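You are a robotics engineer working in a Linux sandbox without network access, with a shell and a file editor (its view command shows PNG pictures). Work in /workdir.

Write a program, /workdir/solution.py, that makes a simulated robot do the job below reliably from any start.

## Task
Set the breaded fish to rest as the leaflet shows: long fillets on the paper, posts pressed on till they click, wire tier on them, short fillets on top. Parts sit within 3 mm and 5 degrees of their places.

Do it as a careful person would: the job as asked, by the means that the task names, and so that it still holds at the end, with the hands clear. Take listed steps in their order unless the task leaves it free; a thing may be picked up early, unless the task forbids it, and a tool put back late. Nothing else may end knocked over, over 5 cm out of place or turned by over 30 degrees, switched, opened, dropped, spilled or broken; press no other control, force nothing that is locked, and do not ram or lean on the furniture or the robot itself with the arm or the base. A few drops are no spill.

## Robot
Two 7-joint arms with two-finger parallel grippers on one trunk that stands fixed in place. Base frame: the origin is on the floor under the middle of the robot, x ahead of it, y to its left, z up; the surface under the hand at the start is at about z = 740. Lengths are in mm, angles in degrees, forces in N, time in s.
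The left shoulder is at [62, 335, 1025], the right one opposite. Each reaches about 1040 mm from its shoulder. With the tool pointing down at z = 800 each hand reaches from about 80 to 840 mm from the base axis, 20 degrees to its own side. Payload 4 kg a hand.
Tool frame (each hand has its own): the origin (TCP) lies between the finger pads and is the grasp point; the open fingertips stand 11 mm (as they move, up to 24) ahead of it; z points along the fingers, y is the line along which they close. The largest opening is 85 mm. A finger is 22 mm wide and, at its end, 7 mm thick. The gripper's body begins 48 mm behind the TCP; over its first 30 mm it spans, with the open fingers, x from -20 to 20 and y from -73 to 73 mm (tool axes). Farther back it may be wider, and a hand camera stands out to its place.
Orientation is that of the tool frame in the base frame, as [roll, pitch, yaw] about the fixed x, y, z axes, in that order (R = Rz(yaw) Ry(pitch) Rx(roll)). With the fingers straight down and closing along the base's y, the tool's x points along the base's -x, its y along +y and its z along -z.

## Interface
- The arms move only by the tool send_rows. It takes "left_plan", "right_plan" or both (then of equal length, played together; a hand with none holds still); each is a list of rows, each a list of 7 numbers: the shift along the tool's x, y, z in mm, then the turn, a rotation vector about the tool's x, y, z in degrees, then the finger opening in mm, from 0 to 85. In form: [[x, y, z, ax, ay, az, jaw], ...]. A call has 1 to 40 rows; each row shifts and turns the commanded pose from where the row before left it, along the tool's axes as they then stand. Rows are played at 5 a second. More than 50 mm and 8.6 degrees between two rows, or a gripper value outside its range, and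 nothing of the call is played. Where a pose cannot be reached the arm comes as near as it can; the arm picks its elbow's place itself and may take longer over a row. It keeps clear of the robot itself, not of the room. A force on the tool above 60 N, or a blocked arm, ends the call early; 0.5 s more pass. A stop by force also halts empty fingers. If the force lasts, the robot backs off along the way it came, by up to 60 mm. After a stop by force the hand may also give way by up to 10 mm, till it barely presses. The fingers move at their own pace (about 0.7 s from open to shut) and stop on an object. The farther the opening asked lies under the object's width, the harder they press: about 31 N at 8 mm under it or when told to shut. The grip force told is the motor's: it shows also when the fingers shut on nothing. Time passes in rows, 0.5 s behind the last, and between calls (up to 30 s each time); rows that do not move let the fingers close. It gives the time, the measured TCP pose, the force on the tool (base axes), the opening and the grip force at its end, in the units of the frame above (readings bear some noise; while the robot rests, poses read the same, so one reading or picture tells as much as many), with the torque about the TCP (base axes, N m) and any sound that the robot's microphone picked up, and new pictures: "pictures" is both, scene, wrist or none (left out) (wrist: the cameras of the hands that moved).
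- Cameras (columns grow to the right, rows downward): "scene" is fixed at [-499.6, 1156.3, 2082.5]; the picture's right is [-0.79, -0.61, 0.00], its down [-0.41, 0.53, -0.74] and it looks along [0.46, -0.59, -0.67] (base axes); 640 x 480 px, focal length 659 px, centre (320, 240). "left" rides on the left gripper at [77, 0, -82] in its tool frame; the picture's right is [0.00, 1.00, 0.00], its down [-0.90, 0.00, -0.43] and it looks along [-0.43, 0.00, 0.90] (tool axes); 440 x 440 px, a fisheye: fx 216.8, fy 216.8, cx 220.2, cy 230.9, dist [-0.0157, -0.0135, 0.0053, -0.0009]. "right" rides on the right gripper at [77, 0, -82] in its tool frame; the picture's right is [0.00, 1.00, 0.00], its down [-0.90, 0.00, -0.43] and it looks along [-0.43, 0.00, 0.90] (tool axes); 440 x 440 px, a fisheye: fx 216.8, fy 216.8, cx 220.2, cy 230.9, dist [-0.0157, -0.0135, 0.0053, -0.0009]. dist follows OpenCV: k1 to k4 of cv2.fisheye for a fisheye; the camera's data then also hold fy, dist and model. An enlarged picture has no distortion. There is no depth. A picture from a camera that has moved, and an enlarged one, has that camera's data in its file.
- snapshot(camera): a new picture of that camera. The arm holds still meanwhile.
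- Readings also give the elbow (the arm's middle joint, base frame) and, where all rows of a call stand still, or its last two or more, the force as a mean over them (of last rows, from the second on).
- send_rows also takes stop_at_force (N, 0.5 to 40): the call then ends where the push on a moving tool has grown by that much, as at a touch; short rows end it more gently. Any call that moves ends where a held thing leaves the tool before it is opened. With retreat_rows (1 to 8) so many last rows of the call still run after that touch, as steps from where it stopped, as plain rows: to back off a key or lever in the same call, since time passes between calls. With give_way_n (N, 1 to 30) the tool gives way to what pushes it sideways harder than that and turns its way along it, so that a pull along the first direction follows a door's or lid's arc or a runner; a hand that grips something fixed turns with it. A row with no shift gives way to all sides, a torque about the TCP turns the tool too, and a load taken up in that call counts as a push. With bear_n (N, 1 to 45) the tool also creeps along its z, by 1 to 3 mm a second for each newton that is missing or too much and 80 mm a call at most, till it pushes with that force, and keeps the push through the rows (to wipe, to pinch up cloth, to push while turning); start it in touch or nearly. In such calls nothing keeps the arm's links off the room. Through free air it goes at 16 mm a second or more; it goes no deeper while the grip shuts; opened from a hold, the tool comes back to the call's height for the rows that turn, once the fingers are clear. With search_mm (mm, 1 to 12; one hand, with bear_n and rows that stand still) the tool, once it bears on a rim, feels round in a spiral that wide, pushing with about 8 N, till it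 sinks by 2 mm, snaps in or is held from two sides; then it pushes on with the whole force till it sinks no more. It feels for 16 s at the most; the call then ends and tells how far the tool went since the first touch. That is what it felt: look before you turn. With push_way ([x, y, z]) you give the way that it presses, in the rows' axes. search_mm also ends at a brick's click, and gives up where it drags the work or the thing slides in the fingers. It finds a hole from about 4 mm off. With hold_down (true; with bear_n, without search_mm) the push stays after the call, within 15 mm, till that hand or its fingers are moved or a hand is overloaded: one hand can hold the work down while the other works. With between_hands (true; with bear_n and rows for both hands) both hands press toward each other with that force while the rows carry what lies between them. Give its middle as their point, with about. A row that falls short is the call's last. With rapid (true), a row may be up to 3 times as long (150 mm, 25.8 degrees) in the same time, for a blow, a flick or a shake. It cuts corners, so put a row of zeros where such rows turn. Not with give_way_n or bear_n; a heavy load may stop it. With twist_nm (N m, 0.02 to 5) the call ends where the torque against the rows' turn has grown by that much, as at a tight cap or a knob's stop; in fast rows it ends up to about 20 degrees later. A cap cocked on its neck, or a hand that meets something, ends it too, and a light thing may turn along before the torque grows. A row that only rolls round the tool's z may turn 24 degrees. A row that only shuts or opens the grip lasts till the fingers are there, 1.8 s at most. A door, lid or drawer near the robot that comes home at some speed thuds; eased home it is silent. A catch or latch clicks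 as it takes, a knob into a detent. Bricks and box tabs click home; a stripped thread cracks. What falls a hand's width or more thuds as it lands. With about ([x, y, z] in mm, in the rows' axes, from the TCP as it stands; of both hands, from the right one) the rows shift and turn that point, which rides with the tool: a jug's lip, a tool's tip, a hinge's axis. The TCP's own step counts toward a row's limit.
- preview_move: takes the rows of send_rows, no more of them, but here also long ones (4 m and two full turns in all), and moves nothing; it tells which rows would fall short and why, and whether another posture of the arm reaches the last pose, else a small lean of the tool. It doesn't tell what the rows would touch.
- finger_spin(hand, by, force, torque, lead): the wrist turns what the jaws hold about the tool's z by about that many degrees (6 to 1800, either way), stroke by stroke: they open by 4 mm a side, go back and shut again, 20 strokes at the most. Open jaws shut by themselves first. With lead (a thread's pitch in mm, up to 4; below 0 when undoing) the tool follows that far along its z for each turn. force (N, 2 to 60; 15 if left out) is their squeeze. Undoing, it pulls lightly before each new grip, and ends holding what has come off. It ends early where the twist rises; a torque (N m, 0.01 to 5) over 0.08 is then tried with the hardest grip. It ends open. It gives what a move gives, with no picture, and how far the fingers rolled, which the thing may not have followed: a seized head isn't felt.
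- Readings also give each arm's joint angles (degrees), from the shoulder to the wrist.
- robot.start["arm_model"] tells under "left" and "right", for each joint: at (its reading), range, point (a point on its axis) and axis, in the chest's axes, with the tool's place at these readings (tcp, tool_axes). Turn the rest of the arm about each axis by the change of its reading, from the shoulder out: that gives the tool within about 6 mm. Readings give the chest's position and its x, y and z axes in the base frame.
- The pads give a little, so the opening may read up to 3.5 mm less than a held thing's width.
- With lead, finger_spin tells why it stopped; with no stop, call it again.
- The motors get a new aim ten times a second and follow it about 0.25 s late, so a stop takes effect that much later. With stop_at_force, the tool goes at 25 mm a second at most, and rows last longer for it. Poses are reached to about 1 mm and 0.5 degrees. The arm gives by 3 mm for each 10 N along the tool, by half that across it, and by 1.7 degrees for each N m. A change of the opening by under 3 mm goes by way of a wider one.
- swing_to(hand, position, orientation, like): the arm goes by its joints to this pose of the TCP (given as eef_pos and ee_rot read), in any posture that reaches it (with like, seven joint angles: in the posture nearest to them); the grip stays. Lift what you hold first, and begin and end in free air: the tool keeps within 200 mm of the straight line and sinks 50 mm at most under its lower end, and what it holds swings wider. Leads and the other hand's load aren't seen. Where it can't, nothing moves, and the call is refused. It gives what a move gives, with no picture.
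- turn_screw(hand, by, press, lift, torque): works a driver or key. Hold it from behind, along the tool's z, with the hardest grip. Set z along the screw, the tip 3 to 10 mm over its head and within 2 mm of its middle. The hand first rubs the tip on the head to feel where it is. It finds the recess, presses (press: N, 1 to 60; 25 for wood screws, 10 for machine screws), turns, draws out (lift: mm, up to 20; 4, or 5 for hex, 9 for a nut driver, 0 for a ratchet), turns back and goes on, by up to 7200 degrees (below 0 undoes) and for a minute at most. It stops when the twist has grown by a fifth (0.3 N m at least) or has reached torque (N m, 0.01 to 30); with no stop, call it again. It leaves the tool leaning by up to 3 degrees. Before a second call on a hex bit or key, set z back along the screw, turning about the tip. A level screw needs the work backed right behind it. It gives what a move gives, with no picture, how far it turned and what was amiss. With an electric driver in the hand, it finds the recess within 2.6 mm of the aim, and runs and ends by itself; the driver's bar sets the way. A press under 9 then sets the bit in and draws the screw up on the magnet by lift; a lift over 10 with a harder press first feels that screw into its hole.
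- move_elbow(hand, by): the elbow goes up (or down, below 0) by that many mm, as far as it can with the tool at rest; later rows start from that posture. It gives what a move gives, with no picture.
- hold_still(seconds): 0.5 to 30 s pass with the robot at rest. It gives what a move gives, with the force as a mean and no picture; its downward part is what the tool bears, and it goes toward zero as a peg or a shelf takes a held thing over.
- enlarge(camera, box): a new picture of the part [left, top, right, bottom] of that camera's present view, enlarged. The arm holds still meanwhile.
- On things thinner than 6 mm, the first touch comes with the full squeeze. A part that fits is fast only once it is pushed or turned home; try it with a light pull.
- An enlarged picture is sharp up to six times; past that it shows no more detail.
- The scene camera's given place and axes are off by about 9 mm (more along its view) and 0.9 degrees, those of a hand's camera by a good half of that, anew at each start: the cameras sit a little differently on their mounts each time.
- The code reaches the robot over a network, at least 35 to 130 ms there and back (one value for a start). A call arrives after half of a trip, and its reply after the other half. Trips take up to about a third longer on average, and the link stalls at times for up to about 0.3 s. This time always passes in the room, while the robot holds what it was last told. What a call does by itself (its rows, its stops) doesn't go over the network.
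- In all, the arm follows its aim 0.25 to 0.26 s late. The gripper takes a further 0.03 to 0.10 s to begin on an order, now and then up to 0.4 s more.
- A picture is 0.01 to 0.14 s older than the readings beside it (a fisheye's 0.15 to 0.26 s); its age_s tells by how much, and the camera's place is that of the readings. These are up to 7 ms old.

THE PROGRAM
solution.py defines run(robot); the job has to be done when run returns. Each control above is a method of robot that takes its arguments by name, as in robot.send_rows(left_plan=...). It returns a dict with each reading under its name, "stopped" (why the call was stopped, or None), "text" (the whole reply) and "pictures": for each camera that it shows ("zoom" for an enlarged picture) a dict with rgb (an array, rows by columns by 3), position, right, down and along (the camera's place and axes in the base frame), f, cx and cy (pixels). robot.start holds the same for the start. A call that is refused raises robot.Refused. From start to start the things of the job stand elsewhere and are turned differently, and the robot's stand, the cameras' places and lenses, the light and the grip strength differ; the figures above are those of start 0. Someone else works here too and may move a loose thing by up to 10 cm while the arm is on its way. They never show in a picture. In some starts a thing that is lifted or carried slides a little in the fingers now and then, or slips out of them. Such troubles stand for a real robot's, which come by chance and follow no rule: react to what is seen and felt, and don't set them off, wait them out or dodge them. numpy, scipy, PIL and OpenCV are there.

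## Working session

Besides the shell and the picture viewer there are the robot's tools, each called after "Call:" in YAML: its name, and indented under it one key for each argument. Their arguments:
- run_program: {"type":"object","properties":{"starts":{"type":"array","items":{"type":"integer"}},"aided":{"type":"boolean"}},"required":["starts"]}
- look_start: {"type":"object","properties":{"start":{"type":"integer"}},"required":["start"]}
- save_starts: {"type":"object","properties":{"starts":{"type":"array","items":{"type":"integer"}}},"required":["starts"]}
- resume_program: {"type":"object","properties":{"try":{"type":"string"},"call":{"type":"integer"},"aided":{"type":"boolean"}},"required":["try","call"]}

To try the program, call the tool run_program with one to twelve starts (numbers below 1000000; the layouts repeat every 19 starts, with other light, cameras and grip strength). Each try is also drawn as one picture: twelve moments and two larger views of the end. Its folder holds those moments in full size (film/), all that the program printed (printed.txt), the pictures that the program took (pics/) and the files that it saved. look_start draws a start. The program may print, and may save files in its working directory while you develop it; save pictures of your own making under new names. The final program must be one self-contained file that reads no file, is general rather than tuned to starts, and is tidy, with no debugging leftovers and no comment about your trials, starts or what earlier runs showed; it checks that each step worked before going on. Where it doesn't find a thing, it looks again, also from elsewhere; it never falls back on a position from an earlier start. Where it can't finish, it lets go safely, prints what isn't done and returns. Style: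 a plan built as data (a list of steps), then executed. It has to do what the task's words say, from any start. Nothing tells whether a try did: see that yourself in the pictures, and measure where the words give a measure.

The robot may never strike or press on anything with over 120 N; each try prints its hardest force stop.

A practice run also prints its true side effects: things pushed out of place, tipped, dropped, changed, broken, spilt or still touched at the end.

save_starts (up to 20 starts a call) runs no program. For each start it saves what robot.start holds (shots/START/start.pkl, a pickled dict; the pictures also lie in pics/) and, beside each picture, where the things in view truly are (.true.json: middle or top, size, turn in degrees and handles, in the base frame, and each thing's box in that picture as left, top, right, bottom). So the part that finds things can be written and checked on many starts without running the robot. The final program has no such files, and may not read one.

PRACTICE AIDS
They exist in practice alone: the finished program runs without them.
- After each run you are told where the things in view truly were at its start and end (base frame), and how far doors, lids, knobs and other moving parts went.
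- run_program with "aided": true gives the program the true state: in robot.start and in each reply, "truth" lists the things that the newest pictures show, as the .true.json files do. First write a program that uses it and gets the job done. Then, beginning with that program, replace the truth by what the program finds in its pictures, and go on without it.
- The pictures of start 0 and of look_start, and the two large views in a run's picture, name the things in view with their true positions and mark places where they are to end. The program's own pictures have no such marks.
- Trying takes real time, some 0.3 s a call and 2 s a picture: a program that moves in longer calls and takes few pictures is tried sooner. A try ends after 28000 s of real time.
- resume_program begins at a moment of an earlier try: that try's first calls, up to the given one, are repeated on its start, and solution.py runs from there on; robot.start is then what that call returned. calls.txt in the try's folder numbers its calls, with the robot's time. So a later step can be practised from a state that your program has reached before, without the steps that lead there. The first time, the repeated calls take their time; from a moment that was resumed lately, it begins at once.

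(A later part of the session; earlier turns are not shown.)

```bash
cd /workdir; cat dev/h_job.py
```

```text
# ---------------------------------------------------------------- doing the job

# Where the hands look from: x, y, z, yaw and lean. The close rounds take turns for what the first one missed.
FIRST_ROUND = [
    (400, -465, 960, 20, 0), (580, -465, 1000, 180, 15), (580, -220, 1000, 180, 15), (400, -220, 960, -20, 0),
    (400, 570, 960, -5, 0), (580, 560, 1000, 180, 15), (580, 300, 1000, 180, 15), (580, 40, 1000, 180, 15),
    (400, 40, 960, 0, 0), (410, 350, 960, 43, 0)]
SIDESTEPS = [(0, 0, 0, 0, 0), (-30, 70, 20, 0, 0), (-30, 140, -10, 0, 0)]
CLOSE_ROUNDS = [[(x, y, 910, yaw, 15) for y in range(first, 600, 160) for x in xs]
                for first, xs, yaw in ((-410, (350, 510, 670), 90), (-490, (310, 460, 610), -90))]
OVERLOOK = shift(400.0, -260.0, 1060.0) @ pointing(60.0)  # where the right hand ends, while the left one is parked
NEAR = 50.0  # the height of the last look before the fingers go down
DROOP = 3.0  # by about this angle the tier sags when it hangs by one handle


class Lost(Trouble):
    """A thing is not where it should be; the table has to be looked over again."""


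@dataclass
class Held:
    arm: Arm
    thing: Thing      # its pose is where it was taken from
    load: np.ndarray  # its pose in the tool frame

    @property
    def gone(self):
        return self.arm.width < self.thing.kind.width - 7.0

    @property
    def handles(self):
        """Of the tier: the frames of the held handle and of the far one in the tool frame, x toward the far one."""
        near = self.load @ turn(z=180.0 * (inverse(self.load)[0, 3] > 0.0)) @ shift(-140.0, 0.0, 36.0)
        return near, near @ shift(x=280.0)

    def dip(self, angle):
        """The turn about the held handle, in the tool frame, that lowers the far end of the tier."""
        return self.handles[0] @ turn(y=angle) @ inverse(self.handles[0])


class Job:
    """The steps of the job. Each returns whether its aim is now met, and may be called again."""

    def __init__(self, robot):
        readings = dict(robot.start)
        self.arms = [Arm(robot, side, readings) for side in ("right", "left")]
        self.scene, self.views, self.held = Scene(), [], None
        self.sidesteps, self.close_rounds = itertools.cycle(SIDESTEPS), itertools.cycle(CLOSE_ROUNDS)
        self.lost = False     # whether the table has to be looked over again
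        self.brushed = False  # whether the tier may have moved the pan or the long fillets
        self.shelf = None     # where the tier lay before it was first taken

    # -- moving

    def holds(self, arm):
        return self.held if self.held and self.held.arm is arm else None

    def other(self, arm):
        return self.arms[arm is self.arms[0]]

    def surroundings(self, arm):
        """The scene that an arm has to keep clear of, with what the other arm holds."""
        held = self.holds(self.other(arm))
        return Scene(self.scene.things + ([Thing(held.thing.kind, held.arm.pose @ held.load)] if held else []))

    def travel(self, arm, goal):
        """Take the hand, and what it holds, over all things and round the leaflet to a pose."""
        held = self.holds(arm)
        cloud, load = hand_cloud(round(max(arm.jaw, arm.width))), held and held.load
        if held:
            cloud = np.concatenate([cloud, apply(load, held.thing.kind.cloud)])
        tier = held and held.thing.kind is TIER
        manner = dict(pace=20.0 if tier else 30.0 if held else 45.0, load=load, mind=self.mind_tier if tier else None)
        if apart(arm.aim, goal) < 15.0 and mismatch(arm.aim, goal)[1] < 12.0:
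            return arm.move(goal, **manner)
        scene, other = self.surroundings(arm), self.other(arm)
        relief, ceiling = scene.relief(spare=5.0), scene.ceiling + (20.0 if tier else 0.0)

        def lifted(pose):
            return raised(pose, max(ceiling - apply(pose, cloud)[:, 2].min(), 0.0))

        ends = [lifted(arm.aim), lifted(goal)]
        upright = ends if tier else [lifted(shift(*end[:3, 3]) @ pointing(yaw_of(end))) for end in ends]
        routes = []
        for share, (extra, middles) in itertools.product((0.0, 0.25, 0.5, 0.8), ((0.0, ends), (0.1, upright))):
            vias = [shift(*(share * ([440.0, 150.0 * arm.outward] - pose[:2, 3])), 30.0 * share) @ pose
                    for pose in middles]
            route = [ends[0], *vias, ends[1]]
            way = [pose for start, end in legs(route) for pose in arm.way(start, end, load)[1:]][:-1]
            if not any(relief.hits(apply(pose, cloud)) for pose in way):
                pinch = min([0.0] + [min(arm.room(pose), arm.gap(pose, other, other.aim) - 170.0) for pose in way])
                routes.append((pinch - share - extra, route))
                if pinch == 0.0:
                    break
        if not routes:
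            raise Trouble(f"no free way for the {arm.side} hand")
        stops = [arm.aim, *max(routes, key=lambda route: route[0])[1], goal]
        arm.move(*(end for _, end in legs(stops)), **manner)

    def go(self, arm, goal):
        """Travel once the other arm, if it is idle, is out of the way."""
        other = self.other(arm)
        if not self.holds(other) and apart(other.aim, other.park) > 20.0:
            self.park(other)
        self.travel(arm, goal)

    def park(self, arm):
        self.travel(arm, arm.park)
        arm.straighten()

    def free(self, arm, poses):
        """Those of the poses at which the hand can stand in free air."""
        scene, other = self.surroundings(arm), self.other(arm)
        relief, lowest = scene.relief(spare=12.0), scene.ceiling + (55.0 if self.holds(arm) else 15.0)
        waiting = other.aim if self.holds(other) else other.park
        return [pose for pose in poses if pose[2, 3] > lowest and arm.room(pose) > 2.0
                and arm.gap(pose, other, waiting) > 240.0 and relief.admits(pose, OPEN)]

    def look(self, arm, pose):
        if not self.holds(arm):
            arm.jaw = OPEN
        with suppress(OutOfReach):
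            self.go(arm, pose)
        return arm.snapshot()

    # -- looking

    def look_round(self, stations):
        views = []
        for x, y, z, yaw, lean in stations:
            arm = self.arms[int(y > 0)]
            views += [self.look(arm, pose) for pose in self.free(arm, [shift(x, y, z) @ pointing(yaw, lean)])]
        return views

    def get_ready(self):
        for arm in self.arms:
            arm.jaw = OPEN
            arm.straighten()
            self.park(arm)
        return True

    def find_fixtures(self):
        """Find the pan and the leaflet, roughly; where that fails, the next try looks from a little aside."""
        self.views = self.look_round(np.add(FIRST_ROUND, next(self.sidesteps)))
        for kind in (PAN, LEAFLET):
            if not self.scene.find_large(kind, self.views):
                raise Trouble(f"the {kind.name} was not found")
        leaflet = self.scene.one(LEAFLET)
        leaflet.pose = leaflet.pose @ shift(y=-15.0)  # a margin, till the cameras are calibrated
        return True

    def views_round(self, arm, point, count):
        """Views of a point in ways that differ as much as may be."""
        aims = point, point + 80.0 * unit((arm.shoulder - point) * [1, 1, 0])
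        looks = itertools.product(aims, range(0, 360, 30), (-12, 5, 22, 40), (210, 260, 320))
        poses = self.free(arm, [arm.looking(*look) for look in looks])
        if len(poses) < count:
            raise Trouble("there is no place to look from")
        cameras = np.array(poses) @ arm.eye
        marks = np.hstack([cameras[:, :3, 0], cameras[:, :3, 3] / [250.0, 250.0, 80.0]])
        chosen = [cameras[:, 2, 2].argmin()]
        while len(chosen) < count:
            chosen.append(np.linalg.norm(marks[:, None] - marks[chosen], axis=2).min(1).argmax())
        return [self.look(arm, poses[index]) for index in sorted(chosen, key=lambda i: arm.posture(poses[i])[1])]

    def calibrate_camera(self, number):
        arm, pan = self.arms[number], self.scene.one(PAN)
        views = self.views_round(arm, apply(pan.pose, PAPER * UP), 8)
        earlier = [view for view in self.views if view.arm is arm and apart(view.camera, pan.pose) < 350.0]
        if not calibrate(arm, earlier + views, pan):
            self.views = []
            self.scene.find_large(PAN, views[-2:], around(pan.pose, 330.0))
            raise Trouble("the views of the pan do not agree")
        return True

    def find_parts(self):
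        """Find the parts that are not yet on the stand, looking again from nearer for what is missing."""
        scene = self.scene
        views, self.views = self.views or self.look_round(FIRST_ROUND), []
        scene.take_stock(views, strict=True)
        if scene.missing:
            scene.take_stock(views + self.look_round(next(self.close_rounds)), strict=False)
        if scene.missing:
            print("Not in sight: " + ", ".join(kind.name for kind in scene.missing))
        self.lost = False
        return not scene.missing

    def side_views(self, arm, point, distances=(280, 340)):
        """Two views of a point from directions well apart."""
        looks = itertools.product(range(0, 360, 30), (-15, 10, 35, 55), distances)
        poses = self.free(arm, [arm.looking(point, *look) for look in looks])
        if len(poses) < 2:
            raise Trouble("there is no place to look from")
        sights = np.array([(pose @ arm.eye)[:3, 2] for pose in poses])
        rolls = np.array([arm.posture(pose)[1] for pose in poses])
        effort = 3.0 * np.abs(sights @ sights.T - 0.7) + sights[:, 2] + sights[:, None, 2]
        effort += (np.abs(rolls - arm.joints[6])[:, None] + np.abs(rolls - rolls[:, None])) / 900.0
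        return [self.look(arm, poses[index]) for index in np.unravel_index(effort.argmin(), effort.shape)]

    def watch(self, thing, arm):
        """Bring a thing's pose up to date, from where the hand is or else from higher up. Returns the views."""
        views = [arm.snapshot()]
        if not self.scene.confirm(thing, views):
            views = self.side_views(arm, thing.pose[:3, 3])
            if not self.scene.follow(thing, views):
                raise self.give_up(thing)
        return views

    def give_up(self, thing):
        self.scene.things.remove(thing)
        self.scene.doubted.append(thing)
        return Lost(f"a {thing.kind.name} is not where it was")

    def past_load(self, views):
        """The views, now without the part of them that the hand's load covers."""
        for view in views:
            if self.holds(view.arm):
                view.screens = [Thing(self.held.thing.kind, view.tool @ self.held.load)]
        return views

    def measure(self, mark, arm):
        """The pose of the pan or the tier, by views from all round it."""
        seen = replace(mark)
        scene = Scene(seen if thing is mark else thing for thing in self.scene.things)
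        for _ in range(3):
            aim = seen.pose
            if not scene.follow(seen, self.past_load(self.views_round(arm, aim[:3, 3], 4))):
                break
            seen.pose = flat(*seen.pose[:2, 3], aim[2, 3], yaw_of(seen.pose))
            if apart(seen.pose, aim) < 15.0:
                return seen.pose
        raise Trouble(f"the {mark.kind.name} is not to be seen")

    def check_stand(self, arm, views):
        """See by the pan, or by the tier once that is on, that the stand has not moved; else measure it anew."""
        scene = self.scene
        mark = scene.one(TIER, 0) or scene.one(PAN)
        known = mark.pose
        pose, quality = scene.refit(mark, self.past_load(views), 4.0)
        if quality > mark.kind.sure and stray(mark.kind, pose, known) < 2.5:
            pose = towards(known, known, pose, 0.15)
        else:
            pose = self.measure(mark, arm)
        if mark.kind is TIER and stray(TIER, pose, known) < 5.0:
            mark.pose = pose
        else:
            scene.move_stand(pose @ inverse(known))

    # -- taking and setting down

    def choose(self, kind, place):
        """The part for a place and its next move, or a fillet that has to make way for a post."""
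        scene = self.scene
        things = [thing for thing in scene.all(kind) if thing.place == place]
        things = things or [thing for thing in scene.all(kind) if thing.place is None]
        if not things:
            raise Lost(f"no {kind.name} is in sight")
        planners = [Planner(scene, self.arms, thing) for thing in things]
        options = [(planner.best(place), planner.thing) for planner in planners]
        if kind in FILLETS and not any(move for move, _ in options):
            options = [(planner.drag(), planner.thing) for planner in planners]
        if kind is POST and not any(move for move, _ in options):
            gap = cKDTree(np.concatenate([post.cloud for post in things])).query
            options = [(Planner(scene, self.arms, fillet).aside(), fillet)
                       for fillet in scene.all(*FILLETS) if gap(fillet.cloud)[0].min() < 20.0]
        options = [option for option in options if option[0]]
        if not options:
            raise Lost(f"the hands cannot get at a {kind.name}")
        in_the_way = [thing for thing in things if thing.propped or scene.one(PAN).covers(thing.pose[:3, 3], 175, 120)]
        return min(options, key=lambda option: option[0].cost - 30.0 * (option[1] in in_the_way))

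    def approach(self, thing, move):
        """Bring the hand over its grip, looking on the way. False if the move no longer suits what is seen."""
        scene, arm, planned = self.scene, move.arm, thing.pose
        views = self.side_views(arm, planned[:3, 3], (200, 250)) if thing.fallen else []
        for height in (max(scene.ceiling - planned[2, 3], NEAR) + 20.0, NEAR):
            arm.jaw = move.jaw
            self.go(arm, raised(thing.pose @ move.grip, height))
            views += self.watch(thing, arm)
            distance, angle = mismatch(planned, thing.pose)
            if distance > 8.0 or angle > 10.0 or not scene.relief(thing, 0.0).admits(thing.pose @ move.grip, move.jaw):
                return False
        if thing.kind not in FILLETS:
            pose, quality = scene.refit(thing, views, 4.0)
            thing.pose = pose if quality > thing.kind.sure - 0.1 else thing.pose
        if apart(arm.aim, thing.pose @ move.grip) > 5.0:
            arm.jaw = move.jaw
            self.go(arm, raised(thing.pose @ move.grip, NEAR))
        arm.ease(thing.pose @ move.grip, (40.0, 32.0))
        return True

    def take(self, thing, move):
        """Grip the thing and lift it. False if the move has to be planned anew."""
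        arm, kind = move.arm, thing.kind
        if not self.approach(thing, move):
            return False
        tool = thing.pose @ move.grip
        if arm.lower(arm.pose[2, 3] - tool[2, 3], 5.0)["stopped"]:
            if arm.pose[2, 3] > tool[2, 3] + 3.0:
                self.scene.snags.append(tool)
                raise Lost("the fingers came down on something")
            arm.move(raised(arm.aim, 3.5))
        arm.grip(max(kind.width - 16.0, 0.0))
        if abs(arm.width - kind.width) > 6.0:
            self.scene.doubted.append(replace(thing))
            raise Lost(f"the fingers did not close on a {kind.name}")
        self.scene.things.remove(thing)
        self.held = Held(arm, thing, inverse(arm.pose) @ thing.pose)
        if kind is POST:
            self.held.load[1, 3] = 0.0
        if kind is TIER:
            self.held.load = self.held.dip(DROOP) @ self.held.load
        arm.move(raised(arm.aim, 25.0), pace=10.0)
        if arm.weight > (7.0 if kind is TIER else 3.0):
            self.scene.snags.append(tool)
            raise Lost(f"something else came up with a {kind.name}")
        return True

    def see_load(self, views, reach=8.0):
        """Measure how the thing lies in the fingers."""
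        arm, kind, load = self.held.arm, self.held.thing.kind, self.held.load
        if self.held.gone:
            raise Lost(f"a {kind.name} slipped out of the fingers")
        if kind is POST:
            tool, quality = fit([replace(FOOT, points=apply(load, FOOT.points))], arm.pose, views, (0, 1), 6.0)
            pose = tool @ load
        else:
            pose, quality = self.scene.refit(Thing(kind, arm.pose @ load), views, reach)
        if quality > kind.sure:
            self.held.load = inverse(arm.pose) @ pose
        elif kind is TIER:
            raise Trouble("the tier does not hang as it should")

    def carry(self, spot, height):
        """Bring the load to a height over a spot on the pan."""
        self.go(self.held.arm, raised(self.over(spot), height))

    def over(self, spot):
        """The tool's pose that puts the load on a spot on the pan."""
        return self.scene.one(PAN).pose @ spot @ inverse(self.held.load)

    def show(self, spot):
        """Hold the load high over a spot, and measure both it and the pan."""
        self.carry(spot, max(self.scene.ceiling - TABLE - spot[2, 3], NEAR))
        views = [self.held.arm.snapshot()]
        self.see_load(views)
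        self.check_stand(self.held.arm, views)

    def let_go(self, place):
        """Open the fingers, lift the hand and note where the thing was left."""
        arm, thing = self.held.arm, self.held.thing
        thing.pose, thing.place, self.held = arm.pose @ self.held.load, place, None
        self.scene.things.append(thing)
        arm.grip(LET_GO[thing.kind])
        arm.move(raised(arm.aim, NEAR), pace=15.0)

    def set_aside(self, thing, move):
        """Take a thing to a spot where it need not lie exactly."""
        if self.take(thing, move):
            thing.pose = self.scene.one(PAN).pose @ move.spot
            self.put_back()

    # -- fillets

    def drag(self, fillet, move):
        """Slide a fillet along with a fingertip on its back."""
        arm, step = move.arm, (self.scene.one(PAN).pose @ move.spot - fillet.pose)[:3, 3]
        if self.approach(fillet, move):
            if not arm.lower(40.0, 3.0)["stopped"]:
                raise Lost("the fingers did not find the fillet")
            start, count = arm.pose, int(np.linalg.norm(step) / 4.0) + 1
            arm.bear(4.0, [step * max(i, 0) / count for i in range(-2, count + 1)])
            fillet.pose = shift(*(arm.pose - start)[:2, 3]) @ fillet.pose
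            arm.move(raised(arm.aim, 2 * NEAR), pace=20.0)
            arm.grip(OPEN)
            self.watch(fillet, arm)

    def move_fillet(self, fillet, move, place):
        arm = move.arm
        if not move.jaw:
            return self.drag(fillet, move)
        if not self.take(fillet, move):
            return
        self.show(move.spot)
        self.carry(move.spot, 20.0)
        self.see_load([arm.snapshot()])
        arm.ease(self.over(move.spot), (13.0, 8.0, 4.0))
        if not arm.lower(12.0, 3.0)["stopped"]:
            raise Lost("the fillet did not come to rest where it should")
        self.let_go(place if move.final else None)
        fillet.laid += move.final
        fillet.pose = flat(*fillet.pose[:2, 3], TABLE + move.spot[2, 3], yaw_of(fillet.pose))
        arm.jaw = OPEN
        arm.move(raised(arm.aim, 25.0))
        self.watch(fillet, arm)

    def sits(self, fillet, slack):
        """Whether a fillet is where it belongs, with more to spare the less often it has been laid."""
        if not fillet:
            return False
        distance, angle = mismatch(fillet.pose, self.scene.one(PAN).pose @ self.scene.spot(fillet.kind, fillet.place))
        return distance < min(1.1 + 0.3 * fillet.laid + slack, 2.5) and angle < 3.2

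    def lay_fillet(self, kind, place, slack=0.0):
        if not self.sits(self.scene.one(kind, place), slack):
            move, fillet = self.choose(kind, place)
            self.move_fillet(fillet, move, place)
        return self.sits(self.scene.one(kind, place), slack)

    def check_fillets(self, kind):
        """Look once more at a whole layer, and lay again what has moved."""
        def blocked(place):
            fillet, goal = self.scene.one(kind, place), pan.pose @ self.scene.spot(kind, place)
            return bool(fillet and Planner(self.scene, self.arms, fillet).crowding(goal))

        pan = self.scene.one(PAN)
        arm = min(self.arms, key=lambda each: apart(each.aim, pan.pose))
        views = self.side_views(arm, apply(pan.pose, self.scene.spot(kind, 0)[2, 3] * UP), (220, 270))
        self.check_stand(arm, views)
        for fillet in self.scene.all(kind):
            if not self.scene.follow(fillet, views):
                raise self.give_up(fillet)
        return all(self.lay_fillet(kind, place, 0.7) for place in sorted(range(len(SLOTS)), key=blocked))

    def make_room(self):
        """Take short fillets that the stand would hem in over to the tray."""
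        scene = self.scene
        stand = [(POST, number) for number in range(len(STUDS))] + [(TIER, 0)]
        built = Scene(Thing(kind, scene.one(PAN).pose @ scene.spot(kind, place), place) for kind, place in stand)
        built.things += scene.all(PAN, TRAY, LEAFLET, SHORT)
        for fillet in scene.all(SHORT):
            middle = fillet.pose[:3, 3]
            near = scene.one(PAN).covers(middle, 250, 190) and not scene.one(TRAY).covers(middle, 157, 170)
            if near and not Planner(built, self.arms, fillet).best(3):
                planner = Planner(scene, self.arms, fillet)
                move = planner.aside() or planner.drag()
                if move:
                    self.move_fillet(fillet, move, None)
                    return False
        return True

    # -- posts

    def push_home(self, stud):
        """Lower the held post on its stud and press. True once it has clicked, or holds against a light pull."""
        arm, seat = self.held.arm, self.over(stud)
        self.carry(stud, 32.0)
        arm.ease(seat, (26.0, 21.0, 18.0))
        told = arm.lower(24.0, 4.0)["text"]
        if arm.pose[2, 3] > seat[2, 3] + 6.0:
            told += arm.bear(12.0, np.zeros((5, 3)), search_mm=6.0)["text"]
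        for force in (18.0, 28.0):
            if "snap" not in told and arm.pose[2, 3] < seat[2, 3] + 6.0:
                told += arm.bear(force, np.zeros((4, 3)))["text"]
        if "snap" in told or abs(arm.pose[2, 3] - seat[2, 3]) > 3.5:
            return "snap" in told
        return all(arm.lower(-6.0, 2.5)["stopped"] for _ in range(2))  # the first pull only takes off the push

    def press_post(self, place):
        move, thing = self.choose(POST, place)
        if thing.kind is not POST:
            self.move_fillet(thing, move, None)
        elif not move.final:
            self.set_aside(thing, move)
        elif self.take(thing, move):
            for _ in range(3):
                self.show(shift(*(-0.8 * move.spot[:2, 3])) @ move.spot)
                if self.push_home(move.spot):
                    self.let_go(place)
                    thing.pose = self.scene.one(PAN).pose @ move.spot
                    return True
            raise Trouble("a post did not click")
        return False

    # -- the tier

    def mind_tier(self):
        """Where the tier has swung down, roll the hand after it till the pads lie flat, and lift it level again."""
        held, swings = self.held, 0
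        arm, level, far = held.arm, held.arm.aim, held.handles[1] @ shift(z=-36.0)
        while swings < 3 and not held.gone and (arm.width > TIER.width + 1.3 or arm.torque < 0.25):
            swings += 1
            for _ in range(12):
                pads_flat = arm.width < TIER.width + 0.3
                arm.move(arm.aim @ held.dip(3.0))
                if pads_flat:
                    break
            backed_off = shift(*(1.3 * ((arm.aim - level) @ far)[:2, 3]), 15.0) @ level
            arm.move(backed_off, level, pace=8.0, load=far)
        if swings:
            raise Trouble("the tier swung down in the fingers")

    def uncover(self):
        """Check the pan and the long fillets again, after taking the tier back if it lies over them."""
        pan, tier = self.scene.one(PAN), self.scene.one(TIER)
        if not tier:
            raise Lost("the tier is not in sight")
        if apart(tier.pose, pan.pose) > 250.0 or apart(tier.pose, self.shelf) < 40.0:
            self.brushed = not self.check_fillets(LONG)
            return
        move = Planner(self.scene, self.arms, tier).tier_move(inverse(pan.pose) @ self.shelf)
        self.brushed = bool(move)
        if move:
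            self.set_aside(tier, move)

    def seat_tier(self):
        """One hand carries the tier by a handle while the other one watches its far end."""
        if self.brushed:
            self.uncover()
            return False
        move, tier = self.choose(TIER, 0)
        arm, other, seat = move.arm, self.other(move.arm), self.scene.one(PAN).pose @ move.spot
        self.shelf = tier.pose if self.shelf is None else self.shelf
        if not self.take(tier, move):
            return False
        self.brushed = True
        self.carry(move.spot, NEAR)
        far_end = (arm.pose @ self.held.handles[1])[:3, 3]
        self.see_load(self.side_views(other, far_end, (220, 280)) + [arm.snapshot()], 14.0)
        self.travel(arm, raised(self.over(move.spot), 36.0))
        self.see_load([other.snapshot(), arm.snapshot()])
        arm.ease(self.over(move.spot), (31.0, 27.0, 24.0))
        arm.lower(30.0, 6.0)
        self.let_go(None)
        views = [arm.snapshot()] + self.side_views(other, far_end - NEAR * UP, (220, 280))
        tier.pose, quality = self.scene.refit(Thing(TIER, seat), views, 12.0)
        distance, angle = mismatch(tier.pose, seat)
        if quality < TIER.sure or distance > 3.5 or angle > 2.5:
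            raise Lost("the tier does not sit on the posts")
        tier.pose, tier.place = flat(*tier.pose[:2, 3], seat[2, 3], yaw_of(tier.pose)), 0
        return True

    # -- ending and recovering

    def hands_clear(self):
        self.go(self.arms[0], OVERLOOK)
        return True

    def put_back(self):
        """Set what is held down where it came from, or, if the way there fails, where the hand is."""
        held = self.held
        for _ in range(4):
            if not held.gone:
                with suppress(Trouble, held.arm.robot.Refused):
                    self.go(held.arm, raised(held.thing.pose, 25.0) @ inverse(held.load))
                    break
        if held.gone:
            self.lost, self.held = True, None
        else:
            held.arm.lower(held.arm.pose[2, 3] - TABLE - 15.0, 4.0)
            self.let_go(None)

    def recover(self):
        """Put back what is held, open the fingers and lift the hands."""
        if self.held:
            self.put_back()
        for arm in self.arms:
            if arm.pose[2, 3] < self.scene.ceiling + 25.0:
                arm.grip(arm.width + 8.0 * (arm.jaw < arm.width - 3.0))
                arm.move(raised(arm.aim, self.scene.ceiling + 30.0 - arm.pose[2, 3]), pace=20.0)
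            if arm.flipped:
                arm.move(raised(arm.aim, 80.0))
                arm.straighten()


@dataclass
class Step:
    aim: str
    action: object
    arguments: tuple = ()
    tries: int = 12


PLAN = [
    Step("get the arms ready", Job.get_ready),
    Step("find the pan and the leaflet", Job.find_fixtures, tries=3),
    *(Step(f"calibrate camera {number + 1} on the pan", Job.calibrate_camera, (number,), 4) for number in range(2)),
    Step("find the tray and the parts", Job.find_parts, tries=3),
    *(Step(f"lay long fillet {place + 1} on the paper", Job.lay_fillet, (LONG, place)) for place in range(4)),
    Step("check the long fillets", Job.check_fillets, (LONG,)),
    Step("make room round the pan", Job.make_room),
    *(Step(f"press post {place + 1} on till it clicks", Job.press_post, (place,)) for place in range(4)),
    Step("check the long fillets before they are covered", Job.check_fillets, (LONG,)),
    Step("set the wire tier on the posts", Job.seat_tier, tries=20),
    *(Step(f"lay short fillet {place + 1} on the tier", Job.lay_fillet, (SHORT, place)) for place in range(4)),
    Step("check the short fillets", Job.check_fillets, (SHORT,)),
    Step("take the hands away", Job.hands_clear),
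]


def carry_out(job, step, refused):
    """Try a step till its aim is met. Returns whether it is."""
    for _ in range(step.tries):
        try:
            if job.lost and step.action is not Job.find_parts:
                job.find_parts()
            if step.action(job, *step.arguments):
                return True
        except (Trouble, refused) as trouble:
            print(f"{step.aim}: {trouble}")
            job.lost |= isinstance(trouble, Lost)
            with suppress(Trouble, refused):
                job.recover()
    return False


def run(robot):
    job = Job(robot)
    for number, step in enumerate(PLAN):
        if not carry_out(job, step, robot.Refused):
            with suppress(Trouble, robot.Refused):
                job.hands_clear()
            print(f"Not done: {step.aim}, and the {len(PLAN) - number - 1} steps after it.")
            return
    print("The fish is set to rest.")
```

View /workdir/runs/036_start328/film.png

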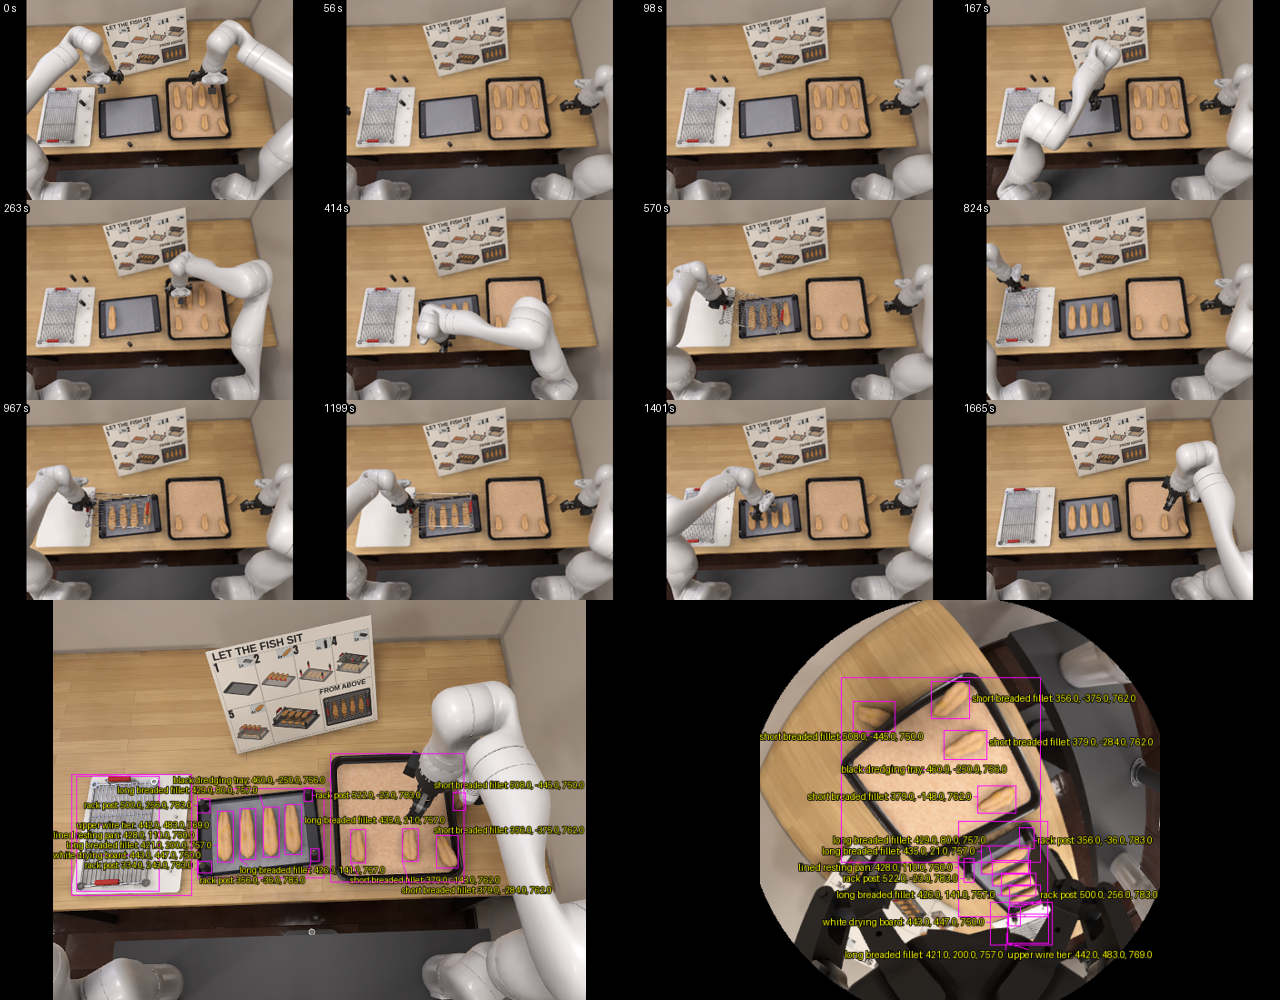

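```bash
cd /workdir; cat dev/b_arm.py; cat dev/g_plan.py
```

```text
# ---------------------------------------------------------------- the arms

OPEN = 85.0
PARKS = {"left": (310.0, 590.0, 940.0), "right": (385.0, -470.0, 940.0)}  # clear of the pan, the upper arm not upright


class OutOfReach(Trouble):
    """The hand came to rest short of its goal."""


class Arm:
    """One arm with its hand and camera."""

    def __init__(self, robot, side, readings):
        self.robot, self.side, self.readings = robot, side, readings
        self.outward = 1.0 if side == "left" else -1.0
        self.park = shift(*PARKS[side]) @ pointing(180.0)
        self.aim = self.pose
        self.jaw = min(self.width, OPEN)
        model = robot.start["arm_model"][side]
        joints = np.array(model["point"]) @ readings["chest axes"] + readings["chest position"]
        self.chain = list(zip(joints, np.array(model["axis"]) @ readings["chest axes"], model["at"]))
        self.shoulder = joints[1]
        self.upper = np.linalg.norm(joints[3] - joints[1])
        self.fore = np.linalg.norm(joints[5] - joints[3])
        self.hand = np.linalg.norm(np.subtract(model["tcp"], model["point"][5]))
        self.roll_sign = np.sign(np.dot(model["axis"][6], self.pose[:3, 2]))
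        hinge = np.array(model["axis"][5]) * np.sign(model["at"][5])
        self.roll_zero = model["at"][6] - self._roll(hinge, self.pose)
        picture = robot.start["pictures"][side]
        axes = np.stack([picture["right"], picture["down"], picture["along"]], 1)
        camera = shift(*picture["position"]) @ turn(*Rotation.from_matrix(axes).as_rotvec(degrees=True))
        self.eye = inverse(self.pose) @ camera  # the camera's pose in the tool frame

    @property
    def pose(self):
        pose = shift(*self.readings[self.side + "_eef_pos"])
        angles = self.readings[self.side + "_ee_rot"]
        pose[:3, :3] = Rotation.from_euler("xyz", angles, degrees=True).as_matrix()
        return pose

    @property
    def width(self):
        return float(self.readings[self.side + "_grip_width"])

    @property
    def weight(self):
        return -self.readings[self.side + "_ft_force"][2]

    @property
    def torque(self):
        return np.hypot(*self.readings[self.side + "_wrist_torque"][:2])

    @property
    def joints(self):
        return self.readings[self.side + "_joint angles"]

    @property
    def flipped(self):
        """Whether the wrist is bent the other way than planned."""
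        return self.joints[5] < 0.0

    def _roll(self, hinge, pose):
        return self.roll_sign * np.degrees(np.arctan2(hinge @ pose[:3, 0], hinge @ pose[:3, 1]))

    def links(self, pose):
        """With the elbow up: where the shoulder, the elbow, the wrist and the TCP are."""
        wrist = pose[:3, 3] - self.hand * pose[:3, 2]
        ahead, length = unit(wrist - self.shoulder), np.linalg.norm(wrist - self.shoulder)
        cos = np.clip((self.upper ** 2 + length ** 2 - self.fore ** 2) / (2 * self.upper * length), -1, 1)
        elbow = self.shoulder + self.upper * (ahead * cos + unit(UP - ahead * ahead[2]) * np.sqrt(1 - cos ** 2))
        return np.array([self.shoulder, elbow, wrist, pose[:3, 3]])

    def swings(self, poses):
        """How far the elbow will be from its upper place before each row, as the joints move no more than they must."""
        angles, swings = np.array(self.joints), []
        for last, pose in zip([self.aim] + poses, poses):
            frame, points, axes = np.eye(4), [], []
            for (point, axis, zero), angle in zip(self.chain, angles):
                points.append(apply(frame, point))
                axes.append(frame[:3, :3] @ axis)
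                frame = frame @ shift(*point) @ turn(*((angle - zero) * axis)) @ shift(*-point)
            rates = np.hstack([np.radians(np.cross(axes, last[:3, 3] - points)), axes])
            angles += np.append((pose - last)[:3, 3], rotvec(pose @ inverse(last))) @ np.linalg.pinv(rates, 1e-3)
            swings.append(np.linalg.norm(points[3] - self.links(last)[1]))
        return np.array(swings)

    def gap(self, pose, other, other_pose):
        """How near the middle lines of the two arms come."""
        lines = [np.linspace(links[:-1], links[1:], 8).reshape(-1, 3)
                 for links in (self.links(pose), other.links(other_pose))]
        return np.linalg.norm(lines[0][:, None] - lines[1], axis=2).min()

    def posture(self, pose):
        """With the elbow up: the room left in the joints (0 at the edge of use), and joint 7."""
        shoulder, elbow, wrist, _ = self.links(pose)
        span, forearm = wrist - shoulder, unit(wrist - elbow)
        length, across = np.linalg.norm(span), unit(np.cross(UP, span))
        hinge = unit(np.cross(forearm, pose[:3, 2]))
        bend = np.degrees(np.arccos(np.clip(forearm @ pose[:3, 2], -1, 1)))
        roll = wrap(self.roll_zero + self._roll(hinge, pose))
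        room = min((self.upper + self.fore - 14 - length) / 2, (length - 265) / 2,
                   (np.hypot(*span[:2]) - 150) / 2, 112 - bend, bend - 20,
                   60 * (hinge @ across + 0.3), 162 - abs(roll))
        return room, roll

    def room(self, *poses):
        return min(self.posture(pose)[0] for pose in poses)

    def sweep(self, start, goal, roll):
        """The turn about the vertical from start, with joint 7 at roll, that keeps joint 7 in range."""
        short = wrap(yaw_of(goal) - yaw_of(start))
        by_joint = -self.roll_sign * (self.posture(goal)[1] - roll)
        return short + 360.0 * round((by_joint - short) / 360.0)

    @staticmethod
    def between(start, goal, sweep, share, load=None):
        """A pose on the way. A load (its pose in the tool frame) goes straight and keeps its tilt."""
        if load is None:
            ends = [rotvec(p @ inverse(pointing(yaw_of(p)))) for p in (start, goal)]
            pose = turn(*(ends[0] + share * (ends[1] - ends[0]))) @ pointing(yaw_of(start) + share * sweep)
            point = np.zeros(3)
        else:
            rest = rotvec(inverse(start) @ turn(z=-sweep) @ goal)
            pose = turn(z=share * sweep) @ start @ turn(*(share * rest))
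            point = load[:3, 3]
        pose[:3, 3] = (1 - share) * apply(start, point) + share * apply(goal, point) - pose[:3, :3] @ point
        return pose

    def way(self, start, goal, load):
        """Poses along the way from start to goal, to check it by."""
        sweep = self.sweep(start, goal, self.posture(start)[1])
        count = 3 + int(max(abs(sweep) / 15.0, apart(start, goal) / 40.0))
        return [self.between(start, goal, sweep, share, load) for share in np.linspace(0, 1, count)]

    def leg(self, start, goal, sweep, pace, load=None):
        """The poses of the rows from start to goal, easing in and out."""
        reach = 0.0 if load is None else np.linalg.norm(load[:2, 3]) * np.radians(abs(sweep))
        angle = abs(sweep) + np.linalg.norm(rotvec(inverse(start) @ turn(z=-sweep) @ goal))
        lean = np.degrees(np.arccos(np.clip(-min(start[2, 2], goal[2, 2], key=abs), -1, 1)))
        need = max((mismatch(start, goal)[0] + reach) / pace, angle * (1 + lean / 90) / min(7.5, pace / 4))
        count = int(np.ceil(need)) + (2 if need > 1 else 0) or 1
        steps = np.minimum(np.minimum(np.arange(1, count + 1), np.arange(count, 0, -1)), 2)
        return [self.between(start, goal, sweep, s, load) for s in np.cumsum(steps) / steps.sum()]

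    def call(self, control, **arguments):
        reply = getattr(self.robot, control)(**arguments)
        self.readings.update({key: value for key, value in reply.items() if key != "pictures"})
        return reply

    def play(self, poses, **options):
        """Send the poses as rows. Returns the last reply."""
        for first in range(0, len(poses), 40):
            rows = []
            for pose in poses[first:first + 40]:
                step = inverse(self.aim) @ pose
                rows.append([*map(float, step[:3, 3]), *map(float, rotvec(step)), float(self.jaw)])
                self.aim = pose
            reply = self.call("send_rows", **{self.side + "_plan": rows}, **options)
            if reply["stopped"] or "bear_n" in options:
                self.aim = self.pose
                break
        return reply

    def glide(self, poses, mind=None):
        """Play the poses, pausing to raise the elbow wherever it begins to swing wide.

        With something to mind, go warily, a short stretch at a time, and call it after each.
        """
        length, options = (2, {"stop_at_force": 6.0}) if mind else (len(poses), {})
        while poses:
            swings = self.swings(poses)
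            count = int(np.argmax(swings > max(70.0, swings[0] + 15.0))) or len(poses)
            for first in range(0, count, length):
                reason = self.play(poses[first:min(first + length, count)], **options)["stopped"]
                if mind:
                    mind()
                if reason:
                    raise Trouble(f"the {self.side} arm was stopped: {reason}")
            poses = poses[count:]
            if poses:
                self.call("move_elbow", hand=self.side, by=300.0)

    def move(self, *goals, pace=45.0, load=None, mind=None):
        """Go through free air by way of these poses and come to rest."""
        poses, start, roll = [], self.aim, self.posture(self.aim)[1]
        roll += 360.0 * np.trunc((self.joints[6] - roll) / 270.0)
        for goal in goals:
            poses += self.leg(start, goal, self.sweep(start, goal, roll), pace, load)
            start, roll = goal, self.posture(goal)[1]
        for _ in range(3):
            self.glide(poses + [start] * 2, mind)
            distance, angle = mismatch(self.pose, start)
            if distance < 4.0 and angle < 2.0:
                self.aim = towards(self.aim, self.aim, self.pose, 0.5)
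                return
            self.aim = self.pose
            poses = self.leg(self.aim, start, wrap(yaw_of(start) - yaw_of(self.aim)), 20.0, load)
        raise OutOfReach(f"the {self.side} arm fell short of its goal")

    def straighten(self):
        """In free air, bring the elbow up, and the shoulder and the wrist to the middle of their ranges."""
        pose = self.pose
        if abs(self.joints[2]) > 30.0:
            self.call("move_elbow", hand=self.side, by=300.0)
        if abs(self.joints[2]) > 60.0 or self.flipped:
            _, elbow, wrist, _ = self.links(pose) - self.shoulder
            like = [-np.degrees(np.arctan2(wrist[1], wrist[0])), np.degrees(np.arccos(unit(elbow)[2])), 0.0,
                    self.joints[3], 0.0, 70.0, self.posture(pose)[1]]
            with suppress(self.robot.Refused):
                self.call("swing_to", hand=self.side, like=[float(angle) for angle in like],
                          position=self.readings[self.side + "_eef_pos"],
                          orientation=self.readings[self.side + "_ee_rot"])
        if mismatch(self.pose, pose)[0] > 0.0:
            self.aim = self.pose

    def ease(self, goal, heights):
        """Come down through heights over a pose, each time taking out the error that the arm rests with."""
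        for height in heights:
            step = towards(self.aim, self.pose, goal, 0.5)
            step[:3, 3] = self.aim[:3, 3] + (raised(goal, height) - self.pose)[:3, 3] * [0.65, 0.65, 1.0]
            count = int(mismatch(self.aim, step)[0] / 8.0) + 1
            poses = [towards(self.aim, self.aim, step, (i + 1) / count) for i in range(count)]
            if self.play(poses + [step] * 2)["stopped"]:
                raise Trouble(f"the {self.side} hand was stopped on its way down")

    def lower(self, depth, force):
        """Go slowly straight down, or up where the depth is negative, till the push has grown by the force."""
        count = int(abs(depth) / 4.0) + 1
        return self.play([raised(self.aim, -depth * (i + 1) / count) for i in range(count)], stop_at_force=force)

    def bear(self, force, shifts, **options):
        """Press straight down while the tool goes through these shifts."""
        down = [float(v) for v in -self.aim[2, :3]]
        poses = [shift(*step) @ self.aim for step in shifts]
        return self.play(poses, bear_n=force, push_way=down, **options)

    def grip(self, jaw):
        self.jaw = float(np.clip(jaw, 0.0, OPEN))
        self.play([self.aim])

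    def snapshot(self):
        return View(self.call("snapshot", camera=self.side)["pictures"][self.side], self)

    def looking(self, point, yaw, lean, distance):
        """The pose at which the camera looks straight at a point; yaw counts from the shoulder's bearing."""
        pose = pointing(np.degrees(np.arctan2(*(point - self.shoulder)[1::-1])) + yaw, lean)
        camera = pose @ self.eye
        return shift(*(point - distance * camera[:3, 2] - camera[:3, 3])) @ pose


# ---------------------------------------------------------------- choosing how to grip

@dataclass
class Move:
    """One way to take a thing to a spot on the pan."""
    arm: Arm
    grip: np.ndarray  # the tool's pose in the thing's frame
    jaw: float        # the opening with which the fingers come down
    spot: np.ndarray  # where it goes, in the frame of the pan
    cost: float
    final: bool = True


LET_GO = {LONG: 46.0, SHORT: 46.0, POST: 40.0, TIER: 34.0}
TURNS = [turn(z=yaw) for yaw in range(0, 360, 15)]


@cache
def fillet_grips(kind):
    """The grips across a fillet: cost, the tool's pose and the opening, the best first."""
    options = []
    for yaw, lean, along, jaw in itertools.product((90, -90), (0, 14, -14, 26, -26), (0, 1, -1, 2, -2), (58, 52, 47)):
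        tool, tip = pointing(yaw, lean), fingertip(kind.width)
        height = 2.3 - apply(tool, block(11, 0, tip))[:, 2].min()
        middle = along * kind.boxes[-1, 1, 1] / 6.0 - 2.0
        grip = shift(0.0, middle - (tip - 7.0) * tool[1, 2], height) @ tool
        options.append((abs(lean) / 6 + 1.2 * along ** 2 + (58 - jaw) / 5, grip, float(jaw)))
    return sorted(options, key=lambda option: option[0])


class Planner:
    """Works out how one thing can be moved among the others as they stand."""

    def __init__(self, scene, arms, thing):
        self.scene, self.arms, self.thing = scene, arms, thing
        self.pan, self.ceiling = scene.one(PAN).pose, scene.ceiling
        self.tight, self.wide = scene.relief(thing, 0.8), scene.relief(thing, 4.0)

    def hover(self, pose, grip):
        """The tool's pose when the thing has been lifted over everything."""
        return raised(pose @ grip, max(self.ceiling - pose[2, 3], 55.0))

    def usable(self, arm, pose, grip, jaw, relief=None):
        """Whether the hand can come straight down to this grip on the thing at this pose."""
        tool = pose @ grip
        return (all(apart(tool, other.park) > 280.0 for other in self.arms if other is not arm)
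                and all(sum(mismatch(tool, snag)) > 6.0 for snag in self.scene.snags)
                and (relief or self.tight).admits(tool, jaw) and arm.room(tool, self.hover(pose, grip)) > 0.0)

    def crowding(self, pose):
        return self.wide.hits(apply(raised(pose, 1.0), self.thing.kind.cloud))

    def best(self, place):
        """The next move of the thing toward a place, or None."""
        goal = self.scene.spot(self.thing.kind, place)
        return {POST: self.post_route, TIER: self.tier_move}.get(self.thing.kind, self.fillet_route)(goal)

    def fillet_move(self, pose, spot):
        target, let_go = self.pan @ spot, LET_GO[self.thing.kind]
        if self.crowding(target):
            return None
        for cost, grip, jaw in fillet_grips(self.thing.kind):
            if self.tight.admits(pose @ grip, jaw) and self.tight.admits(target @ grip, let_go):
                arms = [arm for arm in self.arms
                        if self.usable(arm, pose, grip, jaw) and self.usable(arm, target, grip, let_go)]
                if arms:
                    return Move(arms[0], grip, jaw, spot, cost + (not self.wide.admits(pose @ grip, jaw)))
        return None

    def fillet_route(self, goal):
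        """Straight to the goal, or else to a free place from which the fillet can be passed on."""
        move, step = self.fillet_move(self.thing.pose, goal), (self.pan @ goal - self.thing.pose)[:3, 3]
        if not move and 2.0 < np.linalg.norm(step) < 45.0:
            move = self.slide(shift(*step[:2]) @ self.thing.pose)
        for number, yaw in itertools.product((3, 2, 1, 0), (0.0, 180.0)):
            stop = self.scene.spot(self.thing.kind, number) @ turn(z=yaw)
            if not move and self.fillet_move(self.pan @ stop, goal):
                move = self.fillet_move(self.thing.pose, stop)
                move = move and replace(move, cost=move.cost + 20.0, final=False)
        return move

    def aside(self):
        """A move to a free place in the tray, or None."""
        tray = inverse(self.pan) @ self.scene.one(TRAY).pose
        for x, y, yaw in itertools.product((-80, -15, 50, 100), (80, 0, -80), (0, 180)):
            spot = tray @ flat(x, y, LINER, yaw)
            move = self.fillet_move(self.thing.pose, spot)
            if move and self.wide.admits(self.pan @ spot @ move.grip, 60.0):
                return replace(move, final=False)
        return None

    def drag(self):
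        """How to slide a hemmed-in fillet to where the fingers fit round it, or None."""
        pose, grips = self.thing.pose, [grip for _, grip, _ in fillet_grips(self.thing.kind)[:2]]
        tray, now = self.scene.one(TRAY).pose, self.crowding(pose)
        foremost = min(tray[0, 3] - TABLE_EDGE + 30.0, pose[0, 3] - 2.5)
        for distance in (25.0, 45.0, 70.0, 100.0, 140.0, 190.0, 240.0):
            options = []
            for rotation in TURNS:
                step = distance * (tray @ rotation)[:3, 1]
                end = shift(*step) @ pose
                if end[0, 3] > foremost and any(self.wide.admits(end @ grip, 60.0) for grip in grips):
                    way = [self.crowding(shift(*(share * step)) @ pose) for share in np.arange(1, 9) / 8]
                    if max(way) <= 1.2 * now:
                        options.append((sum(way), end))
            move = self.slide(*(end for _, end in sorted(options, key=lambda option: option[0])))
            if move:
                return move
        return None

    def slide(self, *ends):
        """How a fingertip on its back can slide the fillet to one of these poses, or None."""
        pose = self.thing.pose
        for lean, end, arm, yaw in itertools.product((0, 20, -20), ends, self.arms, (90, -90, 0, 180)):
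            grip = shift(0.0, -4.0, 20.0) @ pointing(yaw, lean) @ shift(z=-fingertip(0.0))
            if self.usable(arm, pose, grip, 0.0) and self.usable(arm, end, grip, 0.0):
                return Move(arm, grip, 0.0, inverse(self.pan) @ end, 40.0 + apart(pose, end), False)
        return None

    def post_move(self, pose, stud):
        """A post may be turned about its own axis; a fallen one is gripped askew and so stood up."""
        floor = self.scene.support(*pose[:2, 3]) + 0.8
        if self.thing.fallen:
            floor = max(floor, apply(pose, 27.5 * UP)[2] - 9.5)
            skyward = np.degrees(np.arctan2(pose[2, 1], pose[2, 0]))
            turns, leans = (turn(z=skyward), turn(z=skyward + 180.0)), (35.0, 45.0, -25.0, 55.0, -35.0, 65.0)
            ways = itertools.product((30.0, 22.0, 40.0), (13.0, 18.0, 22.0), (36.0, 28.0), [self.tight])
        else:
            turns, leans = TURNS, (0.0, 12.0, 22.0, -12.0, 32.0)
            ways = (37.0, 11.0, 48.0, self.wide), (37.0, 11.0, 34.0, self.tight), (45.0, 11.0, 30.0, self.tight)
        for lean, (height, back, jaw, relief), arm in itertools.product(leans, ways, self.arms):
            tool = pointing(0.0, lean)
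            hold = shift(*(height * UP - back * tool[:3, 2])) @ tool
            grips = [rotation @ hold for rotation in turns]
            grips = [grip for grip in grips if self.usable(arm, pose, grip, jaw, relief)
                     and apply(pose @ grip, block(11, 0, fingertip(POST.width)))[:, 2].min() > floor]
            ends = [stud @ rotation @ hold for rotation in TURNS * bool(grips)
                    if self.usable(arm, self.pan @ stud @ rotation, hold, LET_GO[POST], self.wide)]
            if ends:
                first = np.array([arm.posture(pose @ grip) for grip in grips])[:, None]
                last = np.array([arm.posture(self.pan @ end) for end in ends])[None]
                effort = (np.abs(first[..., 1] - arm.joints[6]) + np.abs(last[..., 1] - first[..., 1])) / 20.0
                effort -= np.minimum(first[..., 0], 15.0) + np.minimum(last[..., 0], 15.0)
                grip, end = np.unravel_index(effort.argmin(), effort.shape)
                cost = abs(lean) / 6 + apart(pose, self.pan @ stud) / 100 - tilt_of(pose)
                return Move(arm, grips[grip], jaw, ends[end] @ inverse(grips[grip]), cost)
        return None

    def post_route(self, stud):
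        """Straight to the stud, or else, lying as it is, to a place in the tray where it can be stood up."""
        pose, tray = self.thing.pose, self.scene.one(TRAY).pose
        move, bearing = self.post_move(pose, stud), np.degrees(np.arctan2(pose[1, 2], pose[0, 2]))
        if move or not self.thing.fallen:
            return move
        hold = pointing(bearing) @ shift(z=7.0 - fingertip(POST.width))
        for height, rotation, arm in itertools.product((28.0, 14.0, 42.0), TURNS[::12], self.arms):
            grip = inverse(pose) @ shift(*apply(pose, height * UP)) @ rotation @ hold
            if self.usable(arm, pose, grip, 28.0):
                for x, y, heading in itertools.product((0, -70, 70), (0, 70, -70), TURNS[::2]):
                    stop = tray @ shift(x, y, LINER + 10.0) @ heading @ hold @ inverse(grip)
                    free = not self.crowding(stop) and self.usable(arm, stop, grip, LET_GO[POST], self.wide)
                    if free and self.post_move(stop, stud):
                        return Move(arm, grip, 28.0, inverse(self.pan) @ stop, -50.0, False)
        return None

    def tier_move(self, seat):
        """The tier is held by either handle and may go on either way round."""
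        pose, leans, options = self.thing.pose, (0, 15, -15, 28, -28), []
        for arm, x, yaw, lean, way in itertools.product(self.arms, (-140, 140), (90, -90), leans, (0, 180)):
            tool, spot = pointing(yaw, lean), seat @ turn(z=way)
            grip = shift(x, 0.0, 36.0) @ tool
            if all(self.usable(arm, at, grip, 40.0, self.wide) for at in (pose, self.pan @ spot)):
                start, end = (raised(self.hover(at, grip), 25.0) for at in (pose, self.pan @ spot))
                swing = abs(arm.sweep(start, end, arm.posture(start)[1]))
                room = arm.room(*arm.way(start, end, inverse(grip)))
                far_side = max(-arm.outward * (end[1, 3] - self.pan[1, 3]), 0.0)
                cost = swing / 20 + abs(lean) / 3 - min(room, 10.0) + far_side / 10
                options.append(Move(arm, grip, 40.0, spot, cost))
        return min(options, key=lambda move: move.cost, default=None)
```

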